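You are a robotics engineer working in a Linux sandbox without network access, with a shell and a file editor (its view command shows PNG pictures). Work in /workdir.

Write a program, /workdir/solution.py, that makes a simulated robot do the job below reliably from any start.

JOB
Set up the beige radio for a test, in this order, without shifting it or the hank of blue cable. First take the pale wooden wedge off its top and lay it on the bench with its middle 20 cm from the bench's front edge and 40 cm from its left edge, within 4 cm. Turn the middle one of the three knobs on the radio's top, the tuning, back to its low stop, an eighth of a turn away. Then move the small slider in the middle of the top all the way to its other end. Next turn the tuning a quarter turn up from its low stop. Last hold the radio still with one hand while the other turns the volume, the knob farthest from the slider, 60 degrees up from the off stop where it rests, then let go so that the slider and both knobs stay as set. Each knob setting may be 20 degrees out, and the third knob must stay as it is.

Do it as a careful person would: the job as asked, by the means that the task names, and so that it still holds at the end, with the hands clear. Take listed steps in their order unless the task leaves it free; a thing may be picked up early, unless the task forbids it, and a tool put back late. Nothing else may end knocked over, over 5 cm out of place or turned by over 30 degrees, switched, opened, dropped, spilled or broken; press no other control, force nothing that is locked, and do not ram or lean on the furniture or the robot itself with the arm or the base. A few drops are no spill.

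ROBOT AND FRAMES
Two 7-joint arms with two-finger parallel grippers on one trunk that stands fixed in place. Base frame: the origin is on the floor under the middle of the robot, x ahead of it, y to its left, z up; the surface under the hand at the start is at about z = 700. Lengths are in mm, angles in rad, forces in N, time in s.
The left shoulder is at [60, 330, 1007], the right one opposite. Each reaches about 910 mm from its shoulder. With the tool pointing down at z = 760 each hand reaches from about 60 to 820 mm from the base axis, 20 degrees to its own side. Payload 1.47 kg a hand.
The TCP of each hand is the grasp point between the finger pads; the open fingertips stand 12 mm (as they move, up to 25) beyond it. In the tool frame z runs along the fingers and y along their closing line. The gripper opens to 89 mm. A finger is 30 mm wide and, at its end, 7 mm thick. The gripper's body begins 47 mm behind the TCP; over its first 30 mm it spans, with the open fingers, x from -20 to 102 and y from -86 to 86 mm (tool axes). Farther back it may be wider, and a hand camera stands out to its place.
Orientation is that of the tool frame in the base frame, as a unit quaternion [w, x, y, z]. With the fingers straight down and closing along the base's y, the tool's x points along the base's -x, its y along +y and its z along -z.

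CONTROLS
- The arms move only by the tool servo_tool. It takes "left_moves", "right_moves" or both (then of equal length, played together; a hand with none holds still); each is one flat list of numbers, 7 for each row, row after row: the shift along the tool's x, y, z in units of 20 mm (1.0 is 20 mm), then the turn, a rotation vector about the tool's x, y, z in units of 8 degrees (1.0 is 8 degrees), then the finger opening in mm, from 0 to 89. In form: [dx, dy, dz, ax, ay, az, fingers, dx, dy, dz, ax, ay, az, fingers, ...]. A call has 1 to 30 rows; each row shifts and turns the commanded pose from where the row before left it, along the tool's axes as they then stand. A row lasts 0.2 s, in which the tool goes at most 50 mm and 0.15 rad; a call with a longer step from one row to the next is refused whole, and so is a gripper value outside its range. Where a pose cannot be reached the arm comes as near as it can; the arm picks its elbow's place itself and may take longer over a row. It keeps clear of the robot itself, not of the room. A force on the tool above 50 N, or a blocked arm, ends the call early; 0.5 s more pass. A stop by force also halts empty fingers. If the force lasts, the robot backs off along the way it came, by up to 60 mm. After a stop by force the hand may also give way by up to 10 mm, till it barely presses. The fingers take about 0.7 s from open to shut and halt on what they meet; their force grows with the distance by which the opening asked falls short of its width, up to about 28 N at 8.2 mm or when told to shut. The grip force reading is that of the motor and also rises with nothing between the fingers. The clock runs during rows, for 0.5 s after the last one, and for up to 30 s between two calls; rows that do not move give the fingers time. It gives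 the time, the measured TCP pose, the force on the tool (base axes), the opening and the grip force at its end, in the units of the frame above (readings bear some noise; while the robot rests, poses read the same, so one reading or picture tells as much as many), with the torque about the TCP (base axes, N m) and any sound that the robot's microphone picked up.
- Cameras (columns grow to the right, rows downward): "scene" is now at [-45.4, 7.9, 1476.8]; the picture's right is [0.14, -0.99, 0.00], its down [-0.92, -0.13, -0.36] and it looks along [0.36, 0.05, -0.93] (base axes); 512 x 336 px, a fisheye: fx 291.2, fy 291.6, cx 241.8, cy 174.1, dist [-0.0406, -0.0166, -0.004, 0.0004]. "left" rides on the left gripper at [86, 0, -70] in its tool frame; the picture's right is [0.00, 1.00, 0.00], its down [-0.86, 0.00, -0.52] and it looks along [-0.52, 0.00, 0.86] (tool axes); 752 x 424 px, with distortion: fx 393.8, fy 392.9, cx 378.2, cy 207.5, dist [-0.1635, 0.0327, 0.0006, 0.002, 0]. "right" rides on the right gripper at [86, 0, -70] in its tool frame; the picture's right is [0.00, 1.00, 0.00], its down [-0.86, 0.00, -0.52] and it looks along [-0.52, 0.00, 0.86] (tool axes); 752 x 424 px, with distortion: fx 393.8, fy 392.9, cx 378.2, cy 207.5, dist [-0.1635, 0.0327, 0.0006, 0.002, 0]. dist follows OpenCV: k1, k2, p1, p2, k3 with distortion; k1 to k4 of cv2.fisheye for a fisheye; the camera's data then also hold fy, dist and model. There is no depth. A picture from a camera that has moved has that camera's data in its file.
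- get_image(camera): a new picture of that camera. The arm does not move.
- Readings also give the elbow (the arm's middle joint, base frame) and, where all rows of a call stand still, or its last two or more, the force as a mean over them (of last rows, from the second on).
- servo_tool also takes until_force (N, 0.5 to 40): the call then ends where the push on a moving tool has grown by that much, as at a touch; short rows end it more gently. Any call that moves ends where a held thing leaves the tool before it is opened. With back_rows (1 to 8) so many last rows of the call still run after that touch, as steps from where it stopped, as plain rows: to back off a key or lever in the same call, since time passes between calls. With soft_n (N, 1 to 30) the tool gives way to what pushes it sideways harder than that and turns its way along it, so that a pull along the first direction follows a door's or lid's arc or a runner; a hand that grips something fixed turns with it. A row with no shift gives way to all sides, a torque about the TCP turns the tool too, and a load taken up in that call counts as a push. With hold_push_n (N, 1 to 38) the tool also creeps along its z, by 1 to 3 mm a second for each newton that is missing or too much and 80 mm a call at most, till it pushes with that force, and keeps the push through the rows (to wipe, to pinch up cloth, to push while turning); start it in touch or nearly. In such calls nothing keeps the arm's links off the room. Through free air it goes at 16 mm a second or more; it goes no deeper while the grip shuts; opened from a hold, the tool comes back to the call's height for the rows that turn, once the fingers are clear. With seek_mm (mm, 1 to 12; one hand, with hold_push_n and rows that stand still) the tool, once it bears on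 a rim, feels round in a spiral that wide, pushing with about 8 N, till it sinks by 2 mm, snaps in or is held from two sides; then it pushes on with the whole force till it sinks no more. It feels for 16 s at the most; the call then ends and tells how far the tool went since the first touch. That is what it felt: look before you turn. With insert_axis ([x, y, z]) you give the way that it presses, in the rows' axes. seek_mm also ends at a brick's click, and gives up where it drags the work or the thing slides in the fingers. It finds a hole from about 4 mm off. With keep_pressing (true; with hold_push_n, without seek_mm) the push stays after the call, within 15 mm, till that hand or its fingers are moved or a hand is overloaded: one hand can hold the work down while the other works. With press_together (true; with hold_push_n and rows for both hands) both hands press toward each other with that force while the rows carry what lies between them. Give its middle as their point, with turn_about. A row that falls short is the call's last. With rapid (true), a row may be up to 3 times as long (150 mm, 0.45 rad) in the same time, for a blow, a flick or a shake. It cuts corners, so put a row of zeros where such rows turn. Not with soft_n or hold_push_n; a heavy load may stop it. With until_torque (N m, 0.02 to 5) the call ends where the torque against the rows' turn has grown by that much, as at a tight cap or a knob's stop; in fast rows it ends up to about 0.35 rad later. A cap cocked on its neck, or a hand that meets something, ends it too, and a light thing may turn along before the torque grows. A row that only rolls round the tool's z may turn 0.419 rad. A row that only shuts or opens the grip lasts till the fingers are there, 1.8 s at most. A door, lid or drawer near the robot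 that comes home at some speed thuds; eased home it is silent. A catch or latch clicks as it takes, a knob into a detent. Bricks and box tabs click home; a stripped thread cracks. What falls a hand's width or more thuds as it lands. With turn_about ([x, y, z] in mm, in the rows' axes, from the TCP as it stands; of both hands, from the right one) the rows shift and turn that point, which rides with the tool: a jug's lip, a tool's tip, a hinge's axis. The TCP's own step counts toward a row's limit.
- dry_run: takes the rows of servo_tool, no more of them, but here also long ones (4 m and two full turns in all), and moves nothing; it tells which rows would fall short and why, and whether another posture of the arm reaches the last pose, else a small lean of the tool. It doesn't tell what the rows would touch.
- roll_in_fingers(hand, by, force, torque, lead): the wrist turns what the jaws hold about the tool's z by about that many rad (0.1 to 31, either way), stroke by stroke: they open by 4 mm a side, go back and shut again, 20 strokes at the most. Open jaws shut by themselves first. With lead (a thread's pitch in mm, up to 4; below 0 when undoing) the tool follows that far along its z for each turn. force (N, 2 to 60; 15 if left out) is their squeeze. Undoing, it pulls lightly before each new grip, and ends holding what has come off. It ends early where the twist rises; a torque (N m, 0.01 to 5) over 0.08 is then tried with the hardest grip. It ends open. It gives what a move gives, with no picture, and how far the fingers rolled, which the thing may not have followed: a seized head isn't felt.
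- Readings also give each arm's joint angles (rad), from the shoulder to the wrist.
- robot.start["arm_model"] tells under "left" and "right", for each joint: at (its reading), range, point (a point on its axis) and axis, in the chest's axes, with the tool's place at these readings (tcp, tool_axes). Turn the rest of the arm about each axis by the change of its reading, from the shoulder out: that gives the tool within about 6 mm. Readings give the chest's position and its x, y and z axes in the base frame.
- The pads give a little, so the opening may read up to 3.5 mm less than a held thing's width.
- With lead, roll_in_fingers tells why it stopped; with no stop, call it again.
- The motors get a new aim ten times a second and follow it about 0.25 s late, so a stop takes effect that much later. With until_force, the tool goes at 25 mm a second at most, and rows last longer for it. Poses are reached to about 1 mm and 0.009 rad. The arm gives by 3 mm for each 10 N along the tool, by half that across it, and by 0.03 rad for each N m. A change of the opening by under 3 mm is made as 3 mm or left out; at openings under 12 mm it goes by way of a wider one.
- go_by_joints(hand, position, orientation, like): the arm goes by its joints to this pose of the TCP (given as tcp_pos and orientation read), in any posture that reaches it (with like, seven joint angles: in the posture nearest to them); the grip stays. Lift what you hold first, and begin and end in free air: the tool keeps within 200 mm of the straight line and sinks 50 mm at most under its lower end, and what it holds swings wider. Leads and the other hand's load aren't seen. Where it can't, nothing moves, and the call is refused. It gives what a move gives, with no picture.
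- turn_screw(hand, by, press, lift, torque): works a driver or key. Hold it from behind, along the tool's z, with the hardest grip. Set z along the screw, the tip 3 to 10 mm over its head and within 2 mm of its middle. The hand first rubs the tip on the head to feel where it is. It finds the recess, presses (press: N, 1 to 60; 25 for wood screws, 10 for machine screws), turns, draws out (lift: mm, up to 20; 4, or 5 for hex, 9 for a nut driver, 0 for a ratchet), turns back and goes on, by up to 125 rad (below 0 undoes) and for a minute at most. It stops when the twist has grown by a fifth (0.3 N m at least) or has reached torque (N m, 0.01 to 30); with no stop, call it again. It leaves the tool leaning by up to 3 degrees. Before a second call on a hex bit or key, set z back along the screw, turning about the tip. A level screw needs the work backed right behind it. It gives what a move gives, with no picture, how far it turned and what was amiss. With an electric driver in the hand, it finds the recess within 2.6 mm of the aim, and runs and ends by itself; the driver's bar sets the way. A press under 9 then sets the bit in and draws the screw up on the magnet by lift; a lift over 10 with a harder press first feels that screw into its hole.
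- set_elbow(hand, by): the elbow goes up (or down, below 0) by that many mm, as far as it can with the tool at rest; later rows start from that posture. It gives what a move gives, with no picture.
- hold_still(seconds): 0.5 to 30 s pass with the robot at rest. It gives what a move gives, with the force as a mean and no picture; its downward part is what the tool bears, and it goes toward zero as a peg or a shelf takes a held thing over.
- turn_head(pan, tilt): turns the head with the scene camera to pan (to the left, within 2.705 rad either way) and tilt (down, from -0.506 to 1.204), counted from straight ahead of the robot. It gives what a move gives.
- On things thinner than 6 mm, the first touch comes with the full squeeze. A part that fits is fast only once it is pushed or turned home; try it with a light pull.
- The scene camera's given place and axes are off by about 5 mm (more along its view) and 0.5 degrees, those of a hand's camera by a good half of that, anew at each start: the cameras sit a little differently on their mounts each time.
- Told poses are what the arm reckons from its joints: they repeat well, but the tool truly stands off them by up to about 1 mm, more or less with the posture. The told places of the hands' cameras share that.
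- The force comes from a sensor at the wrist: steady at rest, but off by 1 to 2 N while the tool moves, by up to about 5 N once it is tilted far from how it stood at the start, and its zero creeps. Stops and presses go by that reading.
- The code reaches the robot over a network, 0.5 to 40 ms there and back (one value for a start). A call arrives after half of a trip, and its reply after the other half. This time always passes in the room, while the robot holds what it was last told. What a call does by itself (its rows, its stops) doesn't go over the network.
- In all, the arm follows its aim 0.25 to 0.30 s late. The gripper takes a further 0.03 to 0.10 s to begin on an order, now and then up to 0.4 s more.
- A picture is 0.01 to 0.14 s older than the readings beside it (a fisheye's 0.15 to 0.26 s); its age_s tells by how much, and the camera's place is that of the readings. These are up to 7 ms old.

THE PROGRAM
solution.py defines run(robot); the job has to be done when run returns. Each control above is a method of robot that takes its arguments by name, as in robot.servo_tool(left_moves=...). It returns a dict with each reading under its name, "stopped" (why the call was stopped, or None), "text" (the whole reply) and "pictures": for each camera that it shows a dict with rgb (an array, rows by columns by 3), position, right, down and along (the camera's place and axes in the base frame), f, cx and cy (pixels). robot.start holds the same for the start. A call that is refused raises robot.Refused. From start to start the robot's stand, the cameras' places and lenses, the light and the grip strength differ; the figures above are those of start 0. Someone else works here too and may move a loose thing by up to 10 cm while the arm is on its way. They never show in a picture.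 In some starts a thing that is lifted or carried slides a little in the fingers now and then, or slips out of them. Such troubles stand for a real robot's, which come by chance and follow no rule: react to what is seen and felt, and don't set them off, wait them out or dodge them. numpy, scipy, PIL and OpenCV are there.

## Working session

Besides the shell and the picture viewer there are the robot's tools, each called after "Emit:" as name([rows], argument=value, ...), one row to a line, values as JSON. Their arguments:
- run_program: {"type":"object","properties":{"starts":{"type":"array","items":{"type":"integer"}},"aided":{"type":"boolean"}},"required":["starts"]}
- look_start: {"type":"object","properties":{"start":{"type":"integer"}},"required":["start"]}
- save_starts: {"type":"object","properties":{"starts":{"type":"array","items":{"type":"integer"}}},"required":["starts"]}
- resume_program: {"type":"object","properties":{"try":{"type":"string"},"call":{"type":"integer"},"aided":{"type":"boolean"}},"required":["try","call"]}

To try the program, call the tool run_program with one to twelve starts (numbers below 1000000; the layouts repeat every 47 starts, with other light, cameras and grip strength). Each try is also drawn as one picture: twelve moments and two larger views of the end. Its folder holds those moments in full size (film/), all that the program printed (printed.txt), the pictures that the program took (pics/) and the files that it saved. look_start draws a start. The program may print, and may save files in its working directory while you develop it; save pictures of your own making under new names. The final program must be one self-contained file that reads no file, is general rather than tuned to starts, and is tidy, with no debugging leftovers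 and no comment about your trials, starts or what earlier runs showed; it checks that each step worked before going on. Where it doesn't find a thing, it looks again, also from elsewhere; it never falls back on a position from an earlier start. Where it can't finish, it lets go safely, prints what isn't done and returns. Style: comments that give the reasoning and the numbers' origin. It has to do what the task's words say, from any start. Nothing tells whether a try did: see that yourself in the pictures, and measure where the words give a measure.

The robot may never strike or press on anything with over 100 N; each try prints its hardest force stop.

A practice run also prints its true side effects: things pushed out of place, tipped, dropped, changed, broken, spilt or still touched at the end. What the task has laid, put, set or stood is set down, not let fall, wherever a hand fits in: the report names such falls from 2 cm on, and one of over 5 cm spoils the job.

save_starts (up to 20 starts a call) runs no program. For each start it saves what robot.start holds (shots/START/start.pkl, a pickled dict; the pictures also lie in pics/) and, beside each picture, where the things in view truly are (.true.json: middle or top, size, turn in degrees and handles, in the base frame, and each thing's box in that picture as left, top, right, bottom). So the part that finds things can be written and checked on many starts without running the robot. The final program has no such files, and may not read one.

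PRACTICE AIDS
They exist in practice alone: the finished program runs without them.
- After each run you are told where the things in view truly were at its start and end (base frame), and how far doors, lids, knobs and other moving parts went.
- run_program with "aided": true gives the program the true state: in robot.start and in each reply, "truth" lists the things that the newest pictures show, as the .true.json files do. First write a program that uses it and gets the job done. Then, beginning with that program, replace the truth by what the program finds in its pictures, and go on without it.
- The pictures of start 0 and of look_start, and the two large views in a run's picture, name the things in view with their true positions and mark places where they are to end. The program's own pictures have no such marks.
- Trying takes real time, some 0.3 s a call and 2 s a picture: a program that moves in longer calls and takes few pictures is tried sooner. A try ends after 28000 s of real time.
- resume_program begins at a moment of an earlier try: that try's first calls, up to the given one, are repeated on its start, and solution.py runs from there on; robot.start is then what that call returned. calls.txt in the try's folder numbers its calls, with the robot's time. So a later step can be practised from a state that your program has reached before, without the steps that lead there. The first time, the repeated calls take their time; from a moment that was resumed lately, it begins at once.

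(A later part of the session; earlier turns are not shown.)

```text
truly, at the start (base frame, mm): pale wooden wedge middle [816.0, 50.0, 806.0], turned -90.0 degrees; repair bench top top [765.0, -152.0, 700.0], turned -90.0 degrees; radio tuning knob middle [791.0, -67.0, 806.0], turned to 45.0 degrees (shut 0.0, open 270.0); radio mode slider middle [790.0, -5.0, 803.0], slid to 0.0 (shut 0.0, open 12.0); portable radio middle [815.0, -5.0, 756.0], turned -90.0 degrees; radio volume knob middle [791.0, -90.0, 806.0], turned to 0.0 degrees (shut 0.0, open 270.0)
truly, at the end (base frame, mm): pale wooden wedge middle [612.0, 71.0, 706.0], turned -65.0 degrees; repair bench top top [765.0, -152.0, 700.0], turned -90.0 degrees; radio tuning knob middle [790.0, -67.0, 806.0], turned to 163.9 degrees (shut 0.0, open 270.0); radio mode slider middle [789.0, -5.0, 803.0], slid to 0.0 (shut 0.0, open 12.0); portable radio middle [814.0, -5.0, 756.0], turned -90.0 degrees; radio volume knob middle [790.0, -90.0, 806.0], turned to 0.0 degrees (shut 0.0, open 270.0); radio tone knob middle [790.0, -44.0, 806.0], turned to 0.0 degrees (shut 0.0, open 270.0); blue cable hank middle [882.0, 56.0, 762.0], turned -90.0 degrees; amplifier board middle [806.0, -203.0, 766.0], turned -90.0 degrees; blue amplifier lead middle [851.0, -191.0, 754.0]; small transformer middle [918.0, -208.0, 763.0], turned -132.0 degrees; three-inch woofer middle [849.0, -256.0, 767.0], turned -78.0 degrees; square speaker box middle [855.0, -247.0, 726.0], turned -90.0 degrees; terminal tag middle [814.0, -283.0, 751.0], turned -40.0 degrees; new four-inch woofer middle [760.0, 250.0, 724.0], turned -90.0 degrees; red crocodile clip middle [932.0, -246.0, 753.0], turned 118.0 degrees
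truly, parts that move: radio tuning knob turns from 0 (shut) to 270 (open) degrees: 45 at the start, 45 to 163.9 on the way, 163.9 at the end; radio mode slider slides from 0 (shut) to 12 (open) mm: 0 at the start, 0 to 0 on the way, 0 at the end; radio volume knob turns from 0 (shut) to 270 (open) degrees: 0 at the start, 0 to 0 on the way, 0 at the end; radio tone knob turns from 0 (shut) to 270 (open) degrees: 0 at the start, 0 to 0 on the way, 0 at the end; left bench drawer slides from 0 (shut) to 280 (open) mm: 0 at the start, 0 to 0 on the way, 0 at the end; right bench drawer slides from 0 (shut) to 280 (open) mm: 0 at the start, 0 to 0 on the way, 0 at the end
1.3 p [601.2  67.  736.2] err [-0.56  0.7  -0.24] ang [-0.03 -0.29 -0.05] F [-1.2, 0.9, -1.0] T [-0.03, -0.22, -0.17] gap 58.1 27.7 stop None 
 r t=33.1 p [601.8  66.9 729.2] err [0.04 0.6  8.76] ang [-0.03 -0.29 -0.05] F [-1.0, 0.9, -0.5] T [0.02, -0.24, -0.15] gap 58.1 28.1 stop stopped in row 7 (right hand): the force on the tool changed by as much as was asked; the commanded pose now lies on the row's line, as far along as the tool got 
grip r t=34.5 p [601.8  66.9 729.2] err [0. 0. 0.] ang [0. 0. 0.] F [-1.32, 0.79, -0.95] T [-0.03, -0.24, -0.18] gap 74.8 0.1 stop None 
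 r t=35.5 p [601.   66.6 788.1] err [-0.8 -0.3 -1.1] ang [-0.02  0.1   0.01] F [-1.3, 1.0, -0.8] T [-0.05, -0.2, -0.19] gap 74.8 0.1 stop None 
 r t=36.9 p [566.   49.8 852.7] err [-0.2   0.08 -0.03] ang [0.15 0.35 0.02] F [-0.9, 0.6, -0.7] T [-0.04, -0.16, -0.07] gap 88.9 0.1 stop None 
  pic w5 {'tuning': 45.0, 'mode': 0.0, 'volume': 0.0, 'tone': 0.0} [815.0, -5.0, 756.0]
w5 {'pale wooden wedge': ([612.0, 71.0, 706.0], -65.0, 0), 'portable radio': ([815.0, -5.0, 756.0], -90.0, 0), 'blue cable hank': ([883.0, 56.0, 762.0], -90.0, 0)}
 r t=38.3 p [632.2 -17.2 920.2] err [ 1.5 -0.2  0.2] ang [ 0.04  0.33 -0.02] F [-0.6, 0.1, -0.5] T [-0.01, -0.13, -0.04] gap 88.9 0.0 stop None 
jump right 40.8 [-0.22 -0.47  0.17] [-0.387, 1.014, 0.824, 1.332, 0.079, 0.648, -1.262] None
  pic k0 {'tuning': 45.0, 'mode': 0.0, 'volume': 0.0, 'tone': 0.0} [815.0, -5.0, 756.0]
k0 {'pale wooden wedge': ([612.0, 71.0, 706.0], -65.0, 0), 'portable radio': ([815.0, -5.0, 756.0], -90.0, 0), 'blue cable hank': ([883.0, 56.0, 762.0], -90.0, 0)}
 r t=42.0 p [788.1 -73.2 858.5] err [-0.2   0.39  0.27] ang [-0.1   0.08  0.28] F [-1.8, 0.5, -0.7] T [0.01, -0.22, -0.2] gap 22.4 0.1 stop None 
  pic k1 {'tuning': 45.0, 'mode': 0.0, 'volume': 0.0, 'tone': 0.0} [815.0, -5.0, 756.0]
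k1 {'pale wooden wedge': ([612.0, 71.0, 706.0], -65.0, 0), 'portable radio': ([815.0, -5.0, 756.0], -90.0, 0), 'blue cable hank': ([883.0, 56.0, 762.0], -90.0, 0)}
 r t=43.1 p [788.7 -73.3 908.3] err [0.4  0.29 0.07] ang [-0.02 -0.07 -0.04] F [-1.8, 0.4, -1.0] T [0.05, -0.23, -0.19] gap 88.9 0.1 stop None 
jump right 45.6 [-0.05  0.2   0.48] [0.902, 0.867, -0.581, 1.429, 0.229, 0.412, 0.433] None
  pic s0 {'tuning': 163.9, 'mode': 0.0, 'volume': 0.0, 'tone': 0.0} [814.0, -5.0, 756.0]
s0 {'pale wooden wedge': ([612.0, 71.0, 706.0], -65.0, 0), 'portable radio': ([814.0, -5.0, 756.0], -90.0, 0), 'blue cable hank': ([882.0, 56.0, 762.0], -90.0, 0)}

start 9: the program ran to its end; ended at 45 s after 40 calls; force stops 0; side effects: none; picture: runs/008_start9/film.png
truly, at the start (base frame, mm): pale wooden wedge middle [766.0, 50.0, 806.0], turned -90.0 degrees; repair bench top top [715.0, -152.0, 700.0], turned -90.0 degrees; radio tuning knob middle [741.0, -67.0, 806.0], turned to 45.0 degrees (shut 0.0, open 270.0); radio mode slider middle [740.0, -5.0, 803.0], slid to 0.0 (shut 0.0, open 12.0); portable radio middle [765.0, -5.0, 756.0], turned -90.0 degrees; radio volume knob middle [741.0, -90.0, 806.0], turned to 0.0 degrees (shut 0.0, open 270.0)
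truly, at the end (base frame, mm): pale wooden wedge middle [561.0, 72.0, 706.0], turned -65.0 degrees; repair bench top top [715.0, -152.0, 700.0], turned -90.0 degrees; radio tuning knob middle [734.0, -62.0, 806.0], turned to 45.0 degrees (shut 0.0, open 270.0); radio mode slider middle [735.0, 0.0, 803.0], slid to 0.0 (shut 0.0, open 12.0); portable radio middle [760.0, 0.0, 756.0], turned -92.0 degrees; radio volume knob middle [733.0, -85.0, 806.0], turned to 106.8 degrees (shut 0.0, open 270.0); radio tone knob middle [735.0, -39.0, 806.0], turned to 0.0 degrees (shut 0.0, open 270.0); blue cable hank middle [830.0, 58.0, 762.0], turned -92.0 degrees; amplifier board middle [756.0, -203.0, 766.0], turned -90.0 degrees; blue amplifier lead middle [801.0, -191.0, 754.0]; small transformer middle [868.0, -208.0, 763.0], turned -132.0 degrees; three-inch woofer middle [799.0, -256.0, 767.0], turned -78.0 degrees; square speaker box middle [805.0, -247.0, 726.0], turned -90.0 degrees; terminal tag middle [764.0, -282.0, 751.0], turned -40.0 degrees; new four-inch woofer middle [710.0, 250.0, 724.0], turned -90.0 degrees; red crocodile clip middle [882.0, -246.0, 753.0], turned 118.0 degrees
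truly, parts that move: radio tuning knob turns from 0 (shut) to 270 (open) degrees: 45 at the start, 45 to 45 on the way, 45 at the end; radio mode slider slides from 0 (shut) to 12 (open) mm: 0 at the start, 0 to 0 on the way, 0 at the end; radio volume knob turns from 0 (shut) to 270 (open) degrees: 0 at the start, 0 to 106.8 on the way, 106.8 at the end; radio tone knob turns from 0 (shut) to 270 (open) degrees: 0 at the start, 0 to 0 on the way, 0 at the end; left bench drawer slides from 0 (shut) to 280 (open) mm: 0 at the start, 0 to 0 on the way, 0 at the end; right bench drawer slides from 0 (shut) to 280 (open) mm: 0 at the start, 0 to 0 on the way, 0 at the end
 0)}
 r t=28.6 p [551.2  66.1 736.6] err [-0.56 -0.2   0.16] ang [-0.14 -0.31  0.15] F [-2.2, 0.2, -0.9] T [0.02, -0.29, -0.14] gap 58.0 27.9 stop None 
 r t=30.6 p [551.8  66.4 726.2] err [0.04 0.1  5.76] ang [-0.16 -0.21  0.16] F [-2.4, 0.4, -0.2] T [-0.01, -0.27, -0.14] gap 58.0 28.6 stop stopped in row 7 (right hand): the force on the tool changed by as much as was asked; the commanded pose now lies on the row's line, as far along as the tool got 
grip r t=32.0 p [551.9  66.4 726.2] err [0.1 0.  0. ] ang [0. 0. 0.] F [-2.45, 0.18, -0.7] T [0.02, -0.29, -0.14] gap 74.8 0.1 stop None 
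 r t=32.9 p [550.9  66.  786.1] err [-0.9 -0.4 -0.1] ang [0. 0. 0.] F [-2.4, 0.3, -0.7] T [0.0, -0.28, -0.16] gap 74.8 0.0 stop None 
 r t=34.9 p [515.8  50.6 852.5] err [-0.4   0.88 -0.23] ang [ 0.03 -0.12 -0.43] F [-1.3, 0.2, -0.6] T [-0.01, -0.21, -0.05] gap 88.8 0.0 stop None 
  pic w5 {'tuning': 45.0, 'mode': 0.0, 'volume': 0.0, 'tone': 0.0} [765.0, -5.0, 756.0]
w5 {'pale wooden wedge': ([561.0, 72.0, 706.0], -65.0, 0), 'portable radio': ([765.0, -5.0, 756.0], -90.0, 0), 'blue cable hank': ([833.0, 56.0, 762.0], -90.0, 0)}
 r t=36.2 p [580.8 -17.2 919.8] err [ 0.1 -0.2 -0.2] ang [ 0.03  0.21 -0.27] F [-1.1, 0.1, -0.4] T [-0.01, -0.17, -0.04] gap 88.8 0.1 stop None 
jump right 38.8 [-0.32  1.03  0.27] [-0.497, 0.871, 0.867, 1.625, 0.187, 0.522, -1.335] None
  pic k0 {'tuning': 45.0, 'mode': 0.0, 'volume': 0.0, 'tone': 0.0} [765.0, -5.0, 756.0]
k0 {'pale wooden wedge': ([561.0, 72.0, 706.0], -65.0, 0), 'portable radio': ([765.0, -5.0, 756.0], -90.0, 0), 'blue cable hank': ([833.0, 56.0, 762.0], -90.0, 0)}
 r t=40.0 p [737.7 -73.3 857.9] err [-0.6   0.29 -0.33] ang [0.11 0.04 0.27] F [-2.2, -0.8, 0.0] T [0.09, -0.24, -0.2] gap 21.6 0.0 stop None 
  pic k1 {'tuning': 45.0, 'mode': 0.0, 'volume': 0.0, 'tone': 0.0} [765.0, -5.0, 756.0]
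k1 {'pale wooden wedge': ([561.0, 72.0, 706.0], -65.0, 0), 'portable radio': ([765.0, -5.0, 756.0], -90.0, 0), 'blue cable hank': ([833.0, 56.0, 762.0], -90.0, 0)}
 r t=41.8 p [738.  -74.  908.5] err [-0.3  -0.41  0.27] ang [ 0.25 -0.01 -0.08] F [-2.3, -1.0, -0.2] T [0.12, -0.26, -0.2] gap 88.8 0.1 stop None 
jump right 44.5 [0.15 0.   1.38] [0.988, 0.717, -0.583, 1.676, 0.08, 0.319, 0.559] None
  pic s0 {'tuning': 45.0, 'mode': 0.0, 'volume': 106.8, 'tone': 0.0} [760.0, 0.0, 756.0]
s0 {'pale wooden wedge': ([561.0, 72.0, 706.0], -65.0, 0), 'portable radio': ([760.0, 0.0, 756.0], -92.0, 0), 'blue cable hank': ([830.0, 58.0, 762.0], -92.0, 0)}

start 10: the program ran to its end; ended at 44 s after 40 calls; force stops 0; side effects: none; picture: runs/008_start10/film.png
truly, at the start (base frame, mm): pale wooden wedge middle [716.0, 100.0, 806.0], turned -90.0 degrees; repair bench top top [665.0, -102.0, 700.0], turned -90.0 degrees; radio tuning knob middle [691.0, -17.0, 806.0], turned to 45.0 degrees (shut 0.0, open 270.0); radio mode slider middle [690.0, 45.0, 803.0], slid to 0.0 (shut 0.0, open 12.0); portable radio middle [715.0, 45.0, 756.0], turned -90.0 degrees; radio volume knob middle [691.0, -40.0, 806.0], turned to 0.0 degrees (shut 0.0, open 270.0)
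truly, at the end (base frame, mm): pale wooden wedge middle [511.0, 120.0, 706.0], turned -65.0 degrees; repair bench top top [665.0, -102.0, 700.0], turned -90.0 degrees; radio tuning knob middle [690.0, -17.0, 806.0], turned to 45.0 degrees (shut 0.0, open 270.0); radio mode slider middle [690.0, 45.0, 803.0], slid to 0.0 (shut 0.0, open 12.0); portable radio middle [715.0, 46.0, 756.0], turned -90.0 degrees; radio volume knob middle [690.0, -40.0, 806.0], turned to 58.3 degrees (shut 0.0, open 270.0); radio tone knob middle [691.0, 6.0, 806.0], turned to 0.0 degrees (shut 0.0, open 270.0); blue cable hank middle [782.0, 106.0, 762.0], turned -90.0 degrees; amplifier board middle [706.0, -153.0, 766.0], turned -90.0 degrees; blue amplifier lead middle [751.0, -141.0, 754.0]; small transformer middle [818.0, -158.0, 763.0], turned -132.0 degrees; three-inch woofer middle [749.0, -206.0, 767.0], turned -78.0 degrees; square speaker box middle [755.0, -197.0, 726.0], turned -90.0 degrees; terminal tag middle [714.0, -232.0, 751.0], turned -40.0 degrees; new four-inch woofer middle [660.0, 300.0, 724.0], turned -90.0 degrees; red crocodile clip middle [832.0, -196.0, 753.0], turned 118.0 degrees
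truly, parts that move: radio tuning knob turns from 0 (shut) to 270 (open) degrees: 45 at the start, 45 to 45 on the way, 45 at the end; radio mode slider slides from 0 (shut) to 12 (open) mm: 0 at the start, 0 to 0 on the way, 0 at the end; radio volume knob turns from 0 (shut) to 270 (open) degrees: 0 at the start, 0 to 58.3 on the way, 58.3 at the end; radio tone knob turns from 0 (shut) to 270 (open) degrees: 0 at the start, 0 to 0 on the way, 0 at the end; left bench drawer slides from 0 (shut) to 280 (open) mm: 0 at the start, 0 to 0 on the way, 0 at the end
, 0)}
 r t=29.1 p [501.7 115.9 736.6] err [-0.06 -0.4   0.16] ang [-0.03 -0.29 -0.05] F [-0.4, -0.5, 0.4] T [0.01, 0.02, 0.03] gap 58.0 27.7 stop None 
 r t=31.2 p [501.3 116.4 725.7] err [-0.46  0.1   5.26] ang [-0.02 -0.13 -0.16] F [-0.3, 0.1, 1.5] T [-0.01, 0.04, -0.01] gap 58.0 27.9 stop stopped in row 8 (right hand): the force on the tool changed by as much as was asked; the commanded pose now lies on the row's line, as far along as the tool got 
grip r t=32.8 p [501.3 116.4 725.7] err [0. 0. 0.] ang [0.1  0.02 0.05] F [-0.6, -0.32, 0.8] T [-0.02, 0.02, 0.01] gap 74.8 0.0 stop None 
 r t=33.7 p [501.3 115.9 785. ] err [ 0.  -0.5 -0.7] ang [0. 0. 0.] F [-0.2, -0.2, 0.6] T [-0.02, 0.05, 0.01] gap 74.8 0.1 stop None 
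 r t=34.9 p [465.8  99.7 851.9] err [-0.4  -0.02 -0.83] ang [-0.12 -0.08  0.02] F [-0.8, 0.1, 0.1] T [-0.03, -0.06, -0.03] gap 88.8 0.1 stop None 
  pic w5 {'tuning': 45.0, 'mode': 0.0, 'volume': 0.0, 'tone': 0.0} [715.0, 45.0, 756.0]
w5 {'pale wooden wedge': ([511.0, 120.0, 706.0], -65.0, 0), 'portable radio': ([715.0, 45.0, 756.0], -90.0, 0), 'blue cable hank': ([783.0, 106.0, 762.0], -90.0, 0)}
 r t=36.0 p [530.6  33.8 919.5] err [-0.1  0.8 -0.5] ang [0.01 0.17 0.21] F [-0.4, 0.4, 0.1] T [-0.05, -0.05, -0.03] gap 88.8 0.0 stop None 
jump right 38.8 [-0.12 -0.47 -0.03] [-0.508, 0.787, 0.935, 1.836, 0.22, 0.36, -1.286] None
  pic k0 {'tuning': 45.0, 'mode': 0.0, 'volume': 0.0, 'tone': 0.0} [715.0, 45.0, 756.0]
k0 {'pale wooden wedge': ([511.0, 120.0, 706.0], -65.0, 0), 'portable radio': ([715.0, 45.0, 756.0], -90.0, 0), 'blue cable hank': ([783.0, 106.0, 762.0], -90.0, 0)}
 r t=40.1 p [688.3 -23.5 857.7] err [-0.    0.09 -0.53] ang [ 0.08 -0.13 -0.15] F [0.8, -0.4, 0.4] T [0.01, 0.09, 0.09] gap 21.6 0.1 stop None 
  pic k1 {'tuning': 45.0, 'mode': 0.0, 'volume': 0.0, 'tone': 0.0} [715.0, 45.0, 756.0]
k1 {'pale wooden wedge': ([511.0, 120.0, 706.0], -65.0, 0), 'portable radio': ([715.0, 45.0, 756.0], -90.0, 0), 'blue cable hank': ([783.0, 106.0, 762.0], -90.0, 0)}
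 r t=41.6 p [688.4 -23.5 908.3] err [0.1  0.09 0.07] ang [-0.01 -0.19 -0.18] F [0.3, -0.2, 0.3] T [-0.01, 0.04, 0.02] gap 88.8 0.2 stop None 
jump right 44.5 [ 0.65 -0.5  -0.02] [1.173, 0.695, -0.66, 1.74, 0.026, 0.342, 0.71] None
  pic s0 {'tuning': 45.0, 'mode': 0.0, 'volume': 58.3, 'tone': 0.0} [715.0, 46.0, 756.0]
s0 {'pale wooden wedge': ([511.0, 120.0, 706.0], -65.0, 0), 'portable radio': ([715.0, 46.0, 756.0], -90.0, 0), 'blue cable hank': ([782.0, 106.0, 762.0], -90.0, 0)}

start 11: the program ran to its end; ended at 48 s after 40 calls; force stops 0; side effects: none; picture: runs/008_start11/film.png
truly, at the start (base frame, mm): pale wooden wedge middle [766.0, 0.0, 806.0], turned -90.0 degrees; repair bench top top [715.0, -202.0, 700.0], turned -90.0 degrees; radio tuning knob middle [741.0, -117.0, 806.0], turned to 45.0 degrees (shut 0.0, open 270.0); radio mode slider middle [740.0, -55.0, 803.0], slid to 0.0 (shut 0.0, open 12.0); portable radio middle [765.0, -55.0, 756.0], turned -90.0 degrees; radio volume knob middle [741.0, -140.0, 806.0], turned to 0.0 degrees (shut 0.0, open 270.0)
truly, at the end (base frame, mm): pale wooden wedge middle [562.0, 21.0, 706.0], turned -65.0 degrees; repair bench top top [715.0, -202.0, 700.0], turned -90.0 degrees; radio tuning knob middle [741.0, -117.0, 806.0], turned to 45.0 degrees (shut 0.0, open 270.0); radio mode slider middle [740.0, -55.0, 803.0], slid to 0.0 (shut 0.0, open 12.0); portable radio middle [765.0, -55.0, 756.0], turned -90.0 degrees; radio volume knob middle [741.0, -140.0, 806.0], turned to 7.6 degrees (shut 0.0, open 270.0); radio tone knob middle [741.0, -94.0, 806.0], turned to 0.0 degrees (shut 0.0, open 270.0); blue cable hank middle [833.0, 6.0, 762.0], turned -90.0 degrees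; amplifier board middle [756.0, -253.0, 766.0], turned -90.0 degrees; blue amplifier lead middle [801.0, -241.0, 754.0]; small transformer middle [867.0, -258.0, 763.0], turned -132.0 degrees; three-inch woofer middle [799.0, -306.0, 767.0], turned -78.0 degrees; square speaker box middle [805.0, -297.0, 726.0], turned -90.0 degrees; terminal tag middle [764.0, -332.0, 751.0], turned -40.0 degrees; new four-inch woofer middle [710.0, 200.0, 724.0], turned -90.0 degrees; red crocodile clip middle [882.0, -296.0, 753.0], turned 118.0 degrees
truly, parts that move: radio tuning knob turns from 0 (shut) to 270 (open) degrees: 45 at the start, 45 to 45 on the way, 45 at the end; radio mode slider slides from 0 (shut) to 12 (open) mm: 0 at the start, 0 to 0 on the way, 0 at the end; radio volume knob turns from 0 (shut) to 270 (open) degrees: 0 at the start, 0 to 7.6 on the way, 7.6 at the end; radio tone knob turns from 0 (shut) to 270 (open) degrees: 0 at the start, 0 to 0 on the way, 0 at the end; left bench drawer slides from 0 (shut) to 280 (open) mm: 0 at the start, 0 to 0 on the way, 0 at the end; right bench drawer slides from 0 (shut) to 280 (open) mm: 0 at the start, 0 to 0 on the way, 0 at the end
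2 736.9] err [0.74 0.9  0.46] ang [-0.15  0.21 -0.05] F [-1.8, 0.8, -2.3] T [0.04, -0.39, -0.18] gap 57.9 26.2 stop None 
 r t=34.1 p [552.3  17.  725.9] err [0.54 0.7  5.46] ang [-0.15  0.21 -0.05] F [-2.3, 0.7, -1.9] T [0.06, -0.44, -0.19] gap 57.9 25.5 stop stopped in row 8 (right hand): the force on the tool changed by as much as was asked; the commanded pose now lies on the row's line, as far along as the tool got 
grip r t=35.7 p [552.3  17.1 725.9] err [0.  0.1 0. ] ang [0.1  0.02 0.05] F [-2.01, 0.65, -2.34] T [0.07, -0.41, -0.16] gap 74.9 0.0 stop None 
 r t=36.6 p [551.4  17.1 785.3] err [-0.9  0.1 -0.6] ang [-0.05 -0.01  0.1 ] F [-1.7, 0.9, -2.5] T [0.06, -0.42, -0.19] gap 74.9 0.1 stop None 
 r t=37.8 p [515.2  -0.7 851.7] err [-1.   -0.42 -1.03] ang [-0.07 -0.33  0.03] F [-1.7, 0.6, -2.0] T [-0.01, -0.32, -0.09] gap 88.8 0.1 stop None 
  pic w5 {'tuning': 45.0, 'mode': 0.0, 'volume': 0.0, 'tone': 0.0} [765.0, -55.0, 756.0]
w5 {'pale wooden wedge': ([562.0, 21.0, 706.0], -65.0, 0), 'portable radio': ([765.0, -55.0, 756.0], -90.0, 0), 'blue cable hank': ([833.0, 6.0, 762.0], -90.0, 0)}
 r t=39.8 p [578.8 -67.5 919.3] err [-1.9 -0.5 -0.7] ang [-0.07 -0.18 -0.09] F [-1.3, 0.5, -1.5] T [0.0, -0.26, -0.08] gap 88.8 0.0 stop None 
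jump right 42.3 [-0.02  0.33  0.27] [-0.574, 0.843, 0.848, 1.634, 0.248, 0.59, -1.428] None
  pic k0 {'tuning': 45.0, 'mode': 0.0, 'volume': 0.0, 'tone': 0.0} [765.0, -55.0, 756.0]
k0 {'pale wooden wedge': ([562.0, 21.0, 706.0], -65.0, 0), 'portable radio': ([765.0, -55.0, 756.0], -90.0, 0), 'blue cable hank': ([833.0, 6.0, 762.0], -90.0, 0)}
 r t=43.7 p [ 738.5 -123.2  857.8] err [ 0.2   0.39 -0.43] ang [ 0.07 -0.19 -0.  ] F [-1.7, 1.3, -0.8] T [-0.06, -0.21, -0.23] gap 21.6 0.1 stop None 
  pic k1 {'tuning': 45.0, 'mode': 0.0, 'volume': 0.0, 'tone': 0.0} [765.0, -55.0, 756.0]
k1 {'pale wooden wedge': ([562.0, 21.0, 706.0], -65.0, 0), 'portable radio': ([765.0, -55.0, 756.0], -90.0, 0), 'blue cable hank': ([833.0, 6.0, 762.0], -90.0, 0)}
 r t=44.7 p [ 737.3 -122.9  907.6] err [-1.    0.69 -0.63] ang [ 0.02 -0.05 -0.12] F [-1.4, 1.9, -1.0] T [-0.12, -0.16, -0.2] gap 88.3 0.1 stop None 
jump right 47.6 [-0.15  1.1  -0.72] [0.941, 0.648, -0.576, 1.798, 0.126, 0.239, 0.44] None
  pic s0 {'tuning': 45.0, 'mode': 0.0, 'volume': 7.6, 'tone': 0.0} [765.0, -55.0, 756.0]
s0 {'pale wooden wedge': ([562.0, 21.0, 706.0], -65.0, 0), 'portable radio': ([765.0, -55.0, 756.0], -90.0, 0), 'blue cable hank': ([833.0, 6.0, 762.0], -90.0, 0)}

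start 12: the program ran to its end; ended at 48 s after 40 calls; force stops 0; side effects: none; picture: runs/008_start12/film.png
truly, at the start (base frame, mm): pale wooden wedge middle [716.0, 50.0, 806.0], turned -90.0 degrees; repair bench top top [665.0, -152.0, 700.0], turned -90.0 degrees; radio tuning knob middle [691.0, -67.0, 806.0], turned to 45.0 degrees (shut 0.0, open 270.0); radio mode slider middle [690.0, -5.0, 803.0], slid to 0.0 (shut 0.0, open 12.0); portable radio middle [715.0, -4.0, 756.0], turned -90.0 degrees; radio volume knob middle [691.0, -90.0, 806.0], turned to 0.0 degrees (shut 0.0, open 270.0); radio tone knob middle [691.0, -44.0, 806.0], turned to 0.0 degrees (shut 0.0, open 270.0)
truly, at the end (base frame, mm): pale wooden wedge middle [511.0, 71.0, 706.0], turned -65.0 degrees; repair bench top top [665.0, -152.0, 700.0], turned -90.0 degrees; radio tuning knob middle [691.0, -67.0, 806.0], turned to 45.0 degrees (shut 0.0, open 270.0); radio mode slider middle [690.0, -5.0, 803.0], slid to 0.0 (shut 0.0, open 12.0); portable radio middle [715.0, -4.0, 756.0], turned -90.0 degrees; radio volume knob middle [691.0, -90.0, 806.0], turned to 0.0 degrees (shut 0.0, open 270.0); radio tone knob middle [691.0, -44.0, 806.0], turned to 0.0 degrees (shut 0.0, open 270.0); blue cable hank middle [783.0, 56.0, 762.0], turned -90.0 degrees; amplifier board middle [706.0, -203.0, 766.0], turned -90.0 degrees; blue amplifier lead middle [751.0, -191.0, 754.0]; small transformer middle [818.0, -207.0, 763.0], turned -132.0 degrees; three-inch woofer middle [749.0, -256.0, 767.0], turned -78.0 degrees; square speaker box middle [755.0, -247.0, 726.0], turned -90.0 degrees; small dusty driver middle [901.0, -139.0, 775.0], turned -130.0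 degrees; terminal tag middle [714.0, -282.0, 751.0], turned -40.0 degrees; new four-inch woofer middle [660.0, 250.0, 724.0], turned -90.0 degrees
truly, parts that move: radio tuning knob turns from 0 (shut) to 270 (open) degrees: 45 at the start, 45 to 45 on the way, 45 at the end; radio mode slider slides from 0 (shut) to 12 (open) mm: 0 at the start, 0 to 0 on the way, 0 at the end; radio volume knob turns from 0 (shut) to 270 (open) degrees: 0 at the start, 0 to 0 on the way, 0 at the end; radio tone knob turns from 0 (shut) to 270 (open) degrees: 0 at the start, 0 to 0 on the way, 0 at the end; left bench drawer slides from 0 (shut) to 280 (open) mm: 0 at the start, 0 to 0 on the way, 0 at the end
, 0)}
 r t=31.5 p [501.2  66.2 736.4] err [-0.56 -0.1  -0.04] ang [-0.16 -0.21  0.16] F [-0.4, 0.6, 0.4] T [-0.07, 0.03, -0.15] gap 58.0 28.3 stop None 
 r t=33.5 p [501.5  66.8 725.7] err [-0.26  0.5   5.26] ang [-0.14 -0.05  0.05] F [-0.2, 0.6, 1.3] T [-0.05, 0.07, -0.11] gap 58.0 27.8 stop stopped in row 8 (right hand): the force on the tool changed by as much as was asked; the commanded pose now lies on the row's line, as far along as the tool got 
grip r t=34.9 p [501.5  66.8 725.7] err [0. 0. 0.] ang [0. 0. 0.] F [-0.22, 0.54, 0.86] T [-0.07, 0.07, -0.12] gap 74.8 0.0 stop None 
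 r t=36.1 p [501.2  65.5 785.6] err [-0.3 -1.3 -0.1] ang [0.1  0.02 0.05] F [0.1, 0.8, 0.5] T [-0.08, 0.06, -0.14] gap 74.8 0.1 stop None 
 r t=37.4 p [466.3  48.3 852.7] err [ 0.1  -1.42 -0.03] ang [ 0.21 -0.12 -0.24] F [0.3, 0.8, 0.9] T [-0.12, 0.09, -0.07] gap 88.8 0.1 stop None 
  pic w5 {'tuning': 45.0, 'mode': 0.0, 'volume': 0.0, 'tone': 0.0} [715.0, -4.0, 756.0]
w5 {'pale wooden wedge': ([511.0, 71.0, 706.0], -65.0, 0), 'portable radio': ([715.0, -4.0, 756.0], -90.0, 0), 'blue cable hank': ([783.0, 56.0, 762.0], -90.0, 0)}
 r t=38.8 p [530.6 -17.9 920.3] err [-0.1 -0.9  0.3] ang [ 0.26  0.01 -0.09] F [-0.3, 0.5, 0.9] T [-0.08, 0.04, -0.07] gap 88.8 0.0 stop None 
jump right 41.9 [-0.42 -0.77 -0.13] [-0.62, 0.756, 0.951, 1.874, 0.281, 0.414, -1.4] None
  pic k0 {'tuning': 45.0, 'mode': 0.0, 'volume': 0.0, 'tone': 0.0} [715.0, -4.0, 756.0]
k0 {'pale wooden wedge': ([511.0, 71.0, 706.0], -65.0, 0), 'portable radio': ([715.0, -4.0, 756.0], -90.0, 0), 'blue cable hank': ([783.0, 56.0, 762.0], -90.0, 0)}
 r t=43.1 p [688.4 -73.7 858. ] err [ 0.1  -0.11 -0.23] ang [ 0.07 -0.19 -0.  ] F [0.2, 0.5, 0.4] T [-0.07, 0.05, -0.08] gap 21.6 0.1 stop None 
  pic k1 {'tuning': 45.0, 'mode': 0.0, 'volume': 0.0, 'tone': 0.0} [715.0, -4.0, 756.0]
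k1 {'pale wooden wedge': ([511.0, 71.0, 706.0], -65.0, 0), 'portable radio': ([715.0, -4.0, 756.0], -90.0, 0), 'blue cable hank': ([783.0, 56.0, 762.0], -90.0, 0)}
 r t=44.7 p [688.5 -73.4 907.8] err [ 0.2   0.19 -0.43] ang [-0.04  0.22 -0.1 ] F [-0.1, 0.3, 0.2] T [-0.03, 0.01, -0.08] gap 88.8 0.0 stop None 
jump right 47.5 [ 0.25 -0.3   0.28] [1.262, 0.679, -0.794, 1.873, 0.316, 0.271, 0.424] None
  pic s0 {'tuning': 45.0, 'mode': 0.0, 'volume': 0.0, 'tone': 0.0} [715.0, -4.0, 756.0]
s0 {'pale wooden wedge': ([511.0, 71.0, 706.0], -65.0, 0), 'portable radio': ([715.0, -4.0, 756.0], -90.0, 0), 'blue cable hank': ([783.0, 56.0, 762.0], -90.0, 0)}
```

```bash
cd /workdir; ls; cat lib.py; echo ------; cat e4.py; echo ------; cat e5.py
```

```text
ba.py
cam.py
e1.py
e2.py
e3.py
e4.py
e5.py
kin.py
lib.py
m2.npy
mk.sh
mont.py
pics
runs
short.sh
shots
solution.py
start0
t.py
tab.py
v
import numpy as np, cv2, pickle
from scipy.spatial.transform import Rotation as Rot
np.set_printoptions(precision=2,suppress=True,linewidth=200)
def q2R(q): return Rot.from_quat([q[1],q[2],q[3],q[0]]).as_matrix()
def rv(v): return Rot.from_rotvec(np.asarray(v,float)).as_matrix()
DOWN=np.diag([-1.,1,-1])
def orient(roll,lean=0,azim=0):
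    """roll: about vertical (deg, ccw from above), lean toward azim (deg)"""
    a=np.radians(azim)
    return rv(np.radians(lean)*np.array([np.sin(a),-np.cos(a),0]))@rv([0,0,np.radians(roll)])@DOWN
def up(lean,yaw=0): return orient(yaw+180,lean,yaw)
def tipz(gap): return 12+np.sqrt(55**2-(gap/2-9)**2)-42.04
def at_corner(p,R,gap): return np.asarray(p,float)-R@np.array([-15,0,tipz(gap)])
class Bot:
    def __init__(s,robot):
        s.r=robot; s.last=robot.start
        s.gap={h:float(min(89,round(robot.start[h+'_finger_gap']))) for h in('left','right')}
        s.truth={}
        s.upd(robot.start)
        s.cmd={h:s.pose(h) for h in s.gap}
    def upd(s,o):
        if 'clock' in o: s.last=o
        for t in o.get('truth',[]) or []: s.truth[t['name']]=t
        return o
    def pose(s,h): return np.array(s.last[h+'_tcp_pos'],float),q2R(s.last[h+'_orientation'])
    def path(s,h,poses,gap=None,tag='',**kw):
        if gap is not None: s.gap[h]=gap
        for i in range(0,len(poses),30):
            rows=[];p0,R0=s.cmd[h]
            for p,R in poses[i:i+30]:
                rows+=list(R0.T@(p-p0)/20)+list(np.degrees(Rot.from_matrix(R0.T@R).as_rotvec())/8)+[s.gap[h]];p0,R0=p,R
            o=s.upd(s.r.servo_tool(**{h+'_moves':[float(x) for x in rows]},**kw))
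            s.cmd[h]=(p0,R0)
            if o['stopped']: s.cmd[h]=s.pose(h);break
        p1,R1=s.pose(h)
        print(f"{tag} {h[0]} t={o['clock']} p {p1} err {p1-p0} ang {np.degrees(Rot.from_matrix(R1@R0.T).as_rotvec())} F {o.get(h+'_mean force',o[h+'_force'])} T {o[h+'_wrist_torque']} gap {o[h+'_finger_gap']} {o[h+'_finger_force']} stop {o['stopped']}", [k+str(o[k]) for k in o if 'sound' in k] or '')
        return o
    def go(s,h,p,R=None,gap=None,step=40,astep=0.13,rest=0,**kw):
        p0,R0=s.cmd[h]
        if R is None: R=R0
        p=np.array(p,float)
        d=Rot.from_matrix(R0.T@R).as_rotvec()
        n=max(1,int(np.ceil(max(np.linalg.norm(p-p0)/step,np.linalg.norm(d)/astep))))
        return s.path(h,[(p0+(p-p0)*t,R0@rv(d*t)) for t in np.arange(1,n+1)/n]+[(p,R)]*rest,gap,**kw)
    def by(s,h,d,**kw): return s.go(h,s.cmd[h][0]+d,**kw)
    def grip(s,h,gap,rest=2,**kw): return s.path(h,[s.cmd[h]]*(1+rest),gap,tag='grip',**kw)
    def swing(s,h,c,deg,dstep=3,rest=2,**kw):
        p0,R0=s.cmd[h];n=int(np.ceil(abs(deg)/dstep));P=[]
        for t in np.arange(1,n+1)/n:
            Q=rv([0,0,np.radians(deg*t)]);P.append((c+Q@(p0-c),Q@R0))
        return s.path(h,P+[P[-1]]*rest,tag=f'swing{deg}',**kw)
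    def pic(s,c,name):
        o=s.upd(s.r.get_image(camera=c)); o['last']={k:v for k,v in s.last.items() if k!='pictures'}
        pickle.dump(o,open(name+'.pkl','wb'))
        print('  pic',name,{n.split()[1]:t['now'] for n,t in s.truth.items() if 'now' in t and 'radio' in n},s.truth.get('portable radio',{}).get('centre'))
        return o['pictures'][c]
    def jump(s,h,p,R,like):
        x,y,z,w=Rot.from_matrix(R).as_quat()
        o=s.upd(s.r.go_by_joints(hand=h,position=[float(v) for v in p],orientation=[float(v) for v in (w,x,y,z)],like=like))
        s.cmd[h]=(np.array(p,float),R)
        print('jump',h,o['clock'],s.pose(h)[0]-p,o[h+'_joint angles'],o['stopped'])
QK=[-0.2, 0.9, 0.65, 1.5, 0.05, 0.4, -1.05]
QL=[1.0, 0.8, -0.6, 1.5, 0.14, 0.4, 0.55]
QH=[0.35,0.7,0,1.6,0,0.3,0.1]
------
def strokes(b,k,total,name):
    h='right';L=40
    n=int(np.ceil(abs(total)/24));s=total/n
    a0=67.5+s/2   # cw total -> azimuth falls
    R=up(L,a0)
    b.go(h,at_corner(k+[0,0,25],R,14),R,gap=21,rest=2)
    b.go(h,at_corner(k+[0,0,2.5],R,14),R,step=3,until_force=2.5,rest=2); b.pic(h,name+'in');print(b.last['right_joint angles'])
    for i in range(n):
        b.grip(h,10.5)
        b.swing(h,k,-s,dstep=2.5)
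        b.grip(h,21); b.pic(h,f'{name}{i}')
        if i<n-1: b.swing(h,k,s,dstep=6)
    b.by(h,[0,0,30]); b.pic(h,name+'out')
def run(robot):
    b=Bot(robot)
    k=np.array(b.truth['radio tuning knob']['centre']); w=np.array(b.truth['pale wooden wedge']['centre'])
    k[2]=800;k[0]-=0.3;w[2]=800
    b.go('left',[400,380,1050],orient(0))
    h='right'
    b.jump(h,k+[-80,50,150],up(35),QL); b.grip(h,68)
    R=up(60)
    b.go(h,at_corner(w+[-2,0,30],R,56),R,rest=2); b.pic(h,'w0')
    b.go(h,at_corner(w+[-2,0,1.2],R,56),R,step=3,until_force=2,rest=2); b.pic(h,'w1')
    b.grip(h,60);b.grip(h,51); b.pic(h,'w2')
    b.by(h,[-5,0,5],step=3); b.by(h,[-25,0,8],step=8);b.pic(h,'w3')
    b.by(h,[-90,0,0],step=25)
    g=np.array([k[0]-181,k[1]+137,700]);R=up(60,25)
    b.go(h,at_corner(g+[0,0,12],R,56),R,step=25);print(b.last['right_joint angles'],b.last['right_elbow'])
    b.by(h,[0,0,-16],step=2,until_force=2); b.pic(h,'w4')
    b.grip(h,75); b.by(h,[0,0,60]); b.pic(h,'w5'); b.pic('scene','w6')
    b.go(h,k+[-160,50,100]);b.jump(h,k+[-40,0,100],up(40,60),QK)
    strokes(b,k,-47,'t')
    s=np.array(b.truth['radio mode slider']['centre']);s[2]=800
    R=up(35,0); b.by(h,[0,0,30]); b.jump(h,s+[-30,16,90],R,QL)
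    b.go(h,at_corner(s+[0,16,30],R,0),R,gap=0,rest=2)
    b.go(h,at_corner(s+[0,16,1.5],R,0),R,step=3,until_force=2,rest=2); b.pic(h,'s0')
    for i in range(10):
        b.by(h,[0,-2,0],step=1,rest=2); 
        if i>0: b.pic(h,f's{i+1}')
    b.by(h,[0,6,0]);b.by(h,[0,0,60]);b.jump(h,k+[-40,0,100],up(40,60),QK)
    strokes(b,k,90,'u')
    R=up(35,-20)
    b.jump('left',w+[-100,80,150],R,QH);b.grip('left',30)
    b.go('left',at_corner(w+[-24,15,40],R,30),R,rest=2)
    b.by('left',[0,0,-45],step=3,until_force=2)
    for i in range(3): b.by('left',[0.25,-0.1,-1],rest=3)
    strokes(b,k+[0,-23,0],60,'v')
    print(b.last['text'])
    b.by('left',[0,0,60]);b.pic('scene','end')
------
CAM=np.array([86,0,-70.]);VIEW=np.array([-.5165,0,.8563])
def eye(C,R,d): return C-R@(CAM+d*VIEW)
def run(robot):
    b=Bot(robot);h='right'
    def show(tag): print(tag,{n:(t['centre'],t.get('yaw'),t.get('tilt')) for n,t in b.truth.items() if n in('pale wooden wedge','portable radio','blue cable hank')})
    def pic(c,n): b.pic(c,n);show(n)
    show('start')
    b.go('left',[430,380,1120],orient(0,-12,0));pic('left','bench')
    b.go(h,[480,-60,1100],orient(0));pic(h,'survey')
    k=np.array(b.truth['radio tuning knob']['centre']);k[2]=800;k[0]-=.3
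    C=k+[20,30,0]
    R=orient(0,8,10);b.go(h,eye(C,R,250),R,rest=1);pic(h,'v0')
    R=up(40,70);b.jump(h,eye(C,R,220),R,QK);pic(h,'v1')
    R=up(62,60);b.jump(h,eye(C,R,230),R,QK);pic(h,'v2')
    R=up(60,0);b.jump(h,eye(C,R,230),R,QL);pic(h,'v3')
    R=up(32,0);b.jump(h,eye(C+[0,20,0],R,240),R,QL);pic(h,'v4')
    w=np.array(b.truth['pale wooden wedge']['centre']);w[2]=800
    R=up(55);b.go(h,at_corner(w+[-2,0,50],R,58),R,rest=1);pic(h,'w0')
    w=np.array(b.truth['pale wooden wedge']['centre']);w[2]=800
    b.go(h,at_corner(w+[-2,0,20],R,58),R,gap=68,rest=1);pic(h,'w1')
    w=np.array(b.truth['pale wooden wedge']['centre']);w[2]=800
    b.go(h,at_corner(w+[-2,0,1.5],R,58),R,step=3,until_force=2,rest=2)
    b.grip(h,60);b.grip(h,45);pic(h,'w2')
    b.by(h,[-5,0,5],step=3); b.by(h,[-25,0,8],step=8)
    b.by(h,[-70,0,0],step=25);pic(h,'w3')
    g=np.array([k[0]-181,k[1]+137,700]);R=up(55,25)
    b.go(h,at_corner(g+[0,0,12],R,58),R,step=25)
    b.by(h,[0,0,-16],step=2,until_force=2)
    b.grip(h,75); b.by(h,[0,0,60]);
    R=up(35,25);b.go(h,eye(g,R,260),R,gap=89);pic(h,'w5')
    R=up(45,70);b.go(h,k+[-160,50,120]);b.jump(h,eye(k,R,190),R,QK);pic(h,'k0')
    b.go(h,at_corner(k+[0,0,30],R,14),R,gap=22,rest=1);pic(h,'k1')
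    b.by(h,[0,0,50],gap=89)
    R=up(35,0);b.jump(h,eye(k+[0,50,0],R,180),R,QL);pic(h,'s0')
```

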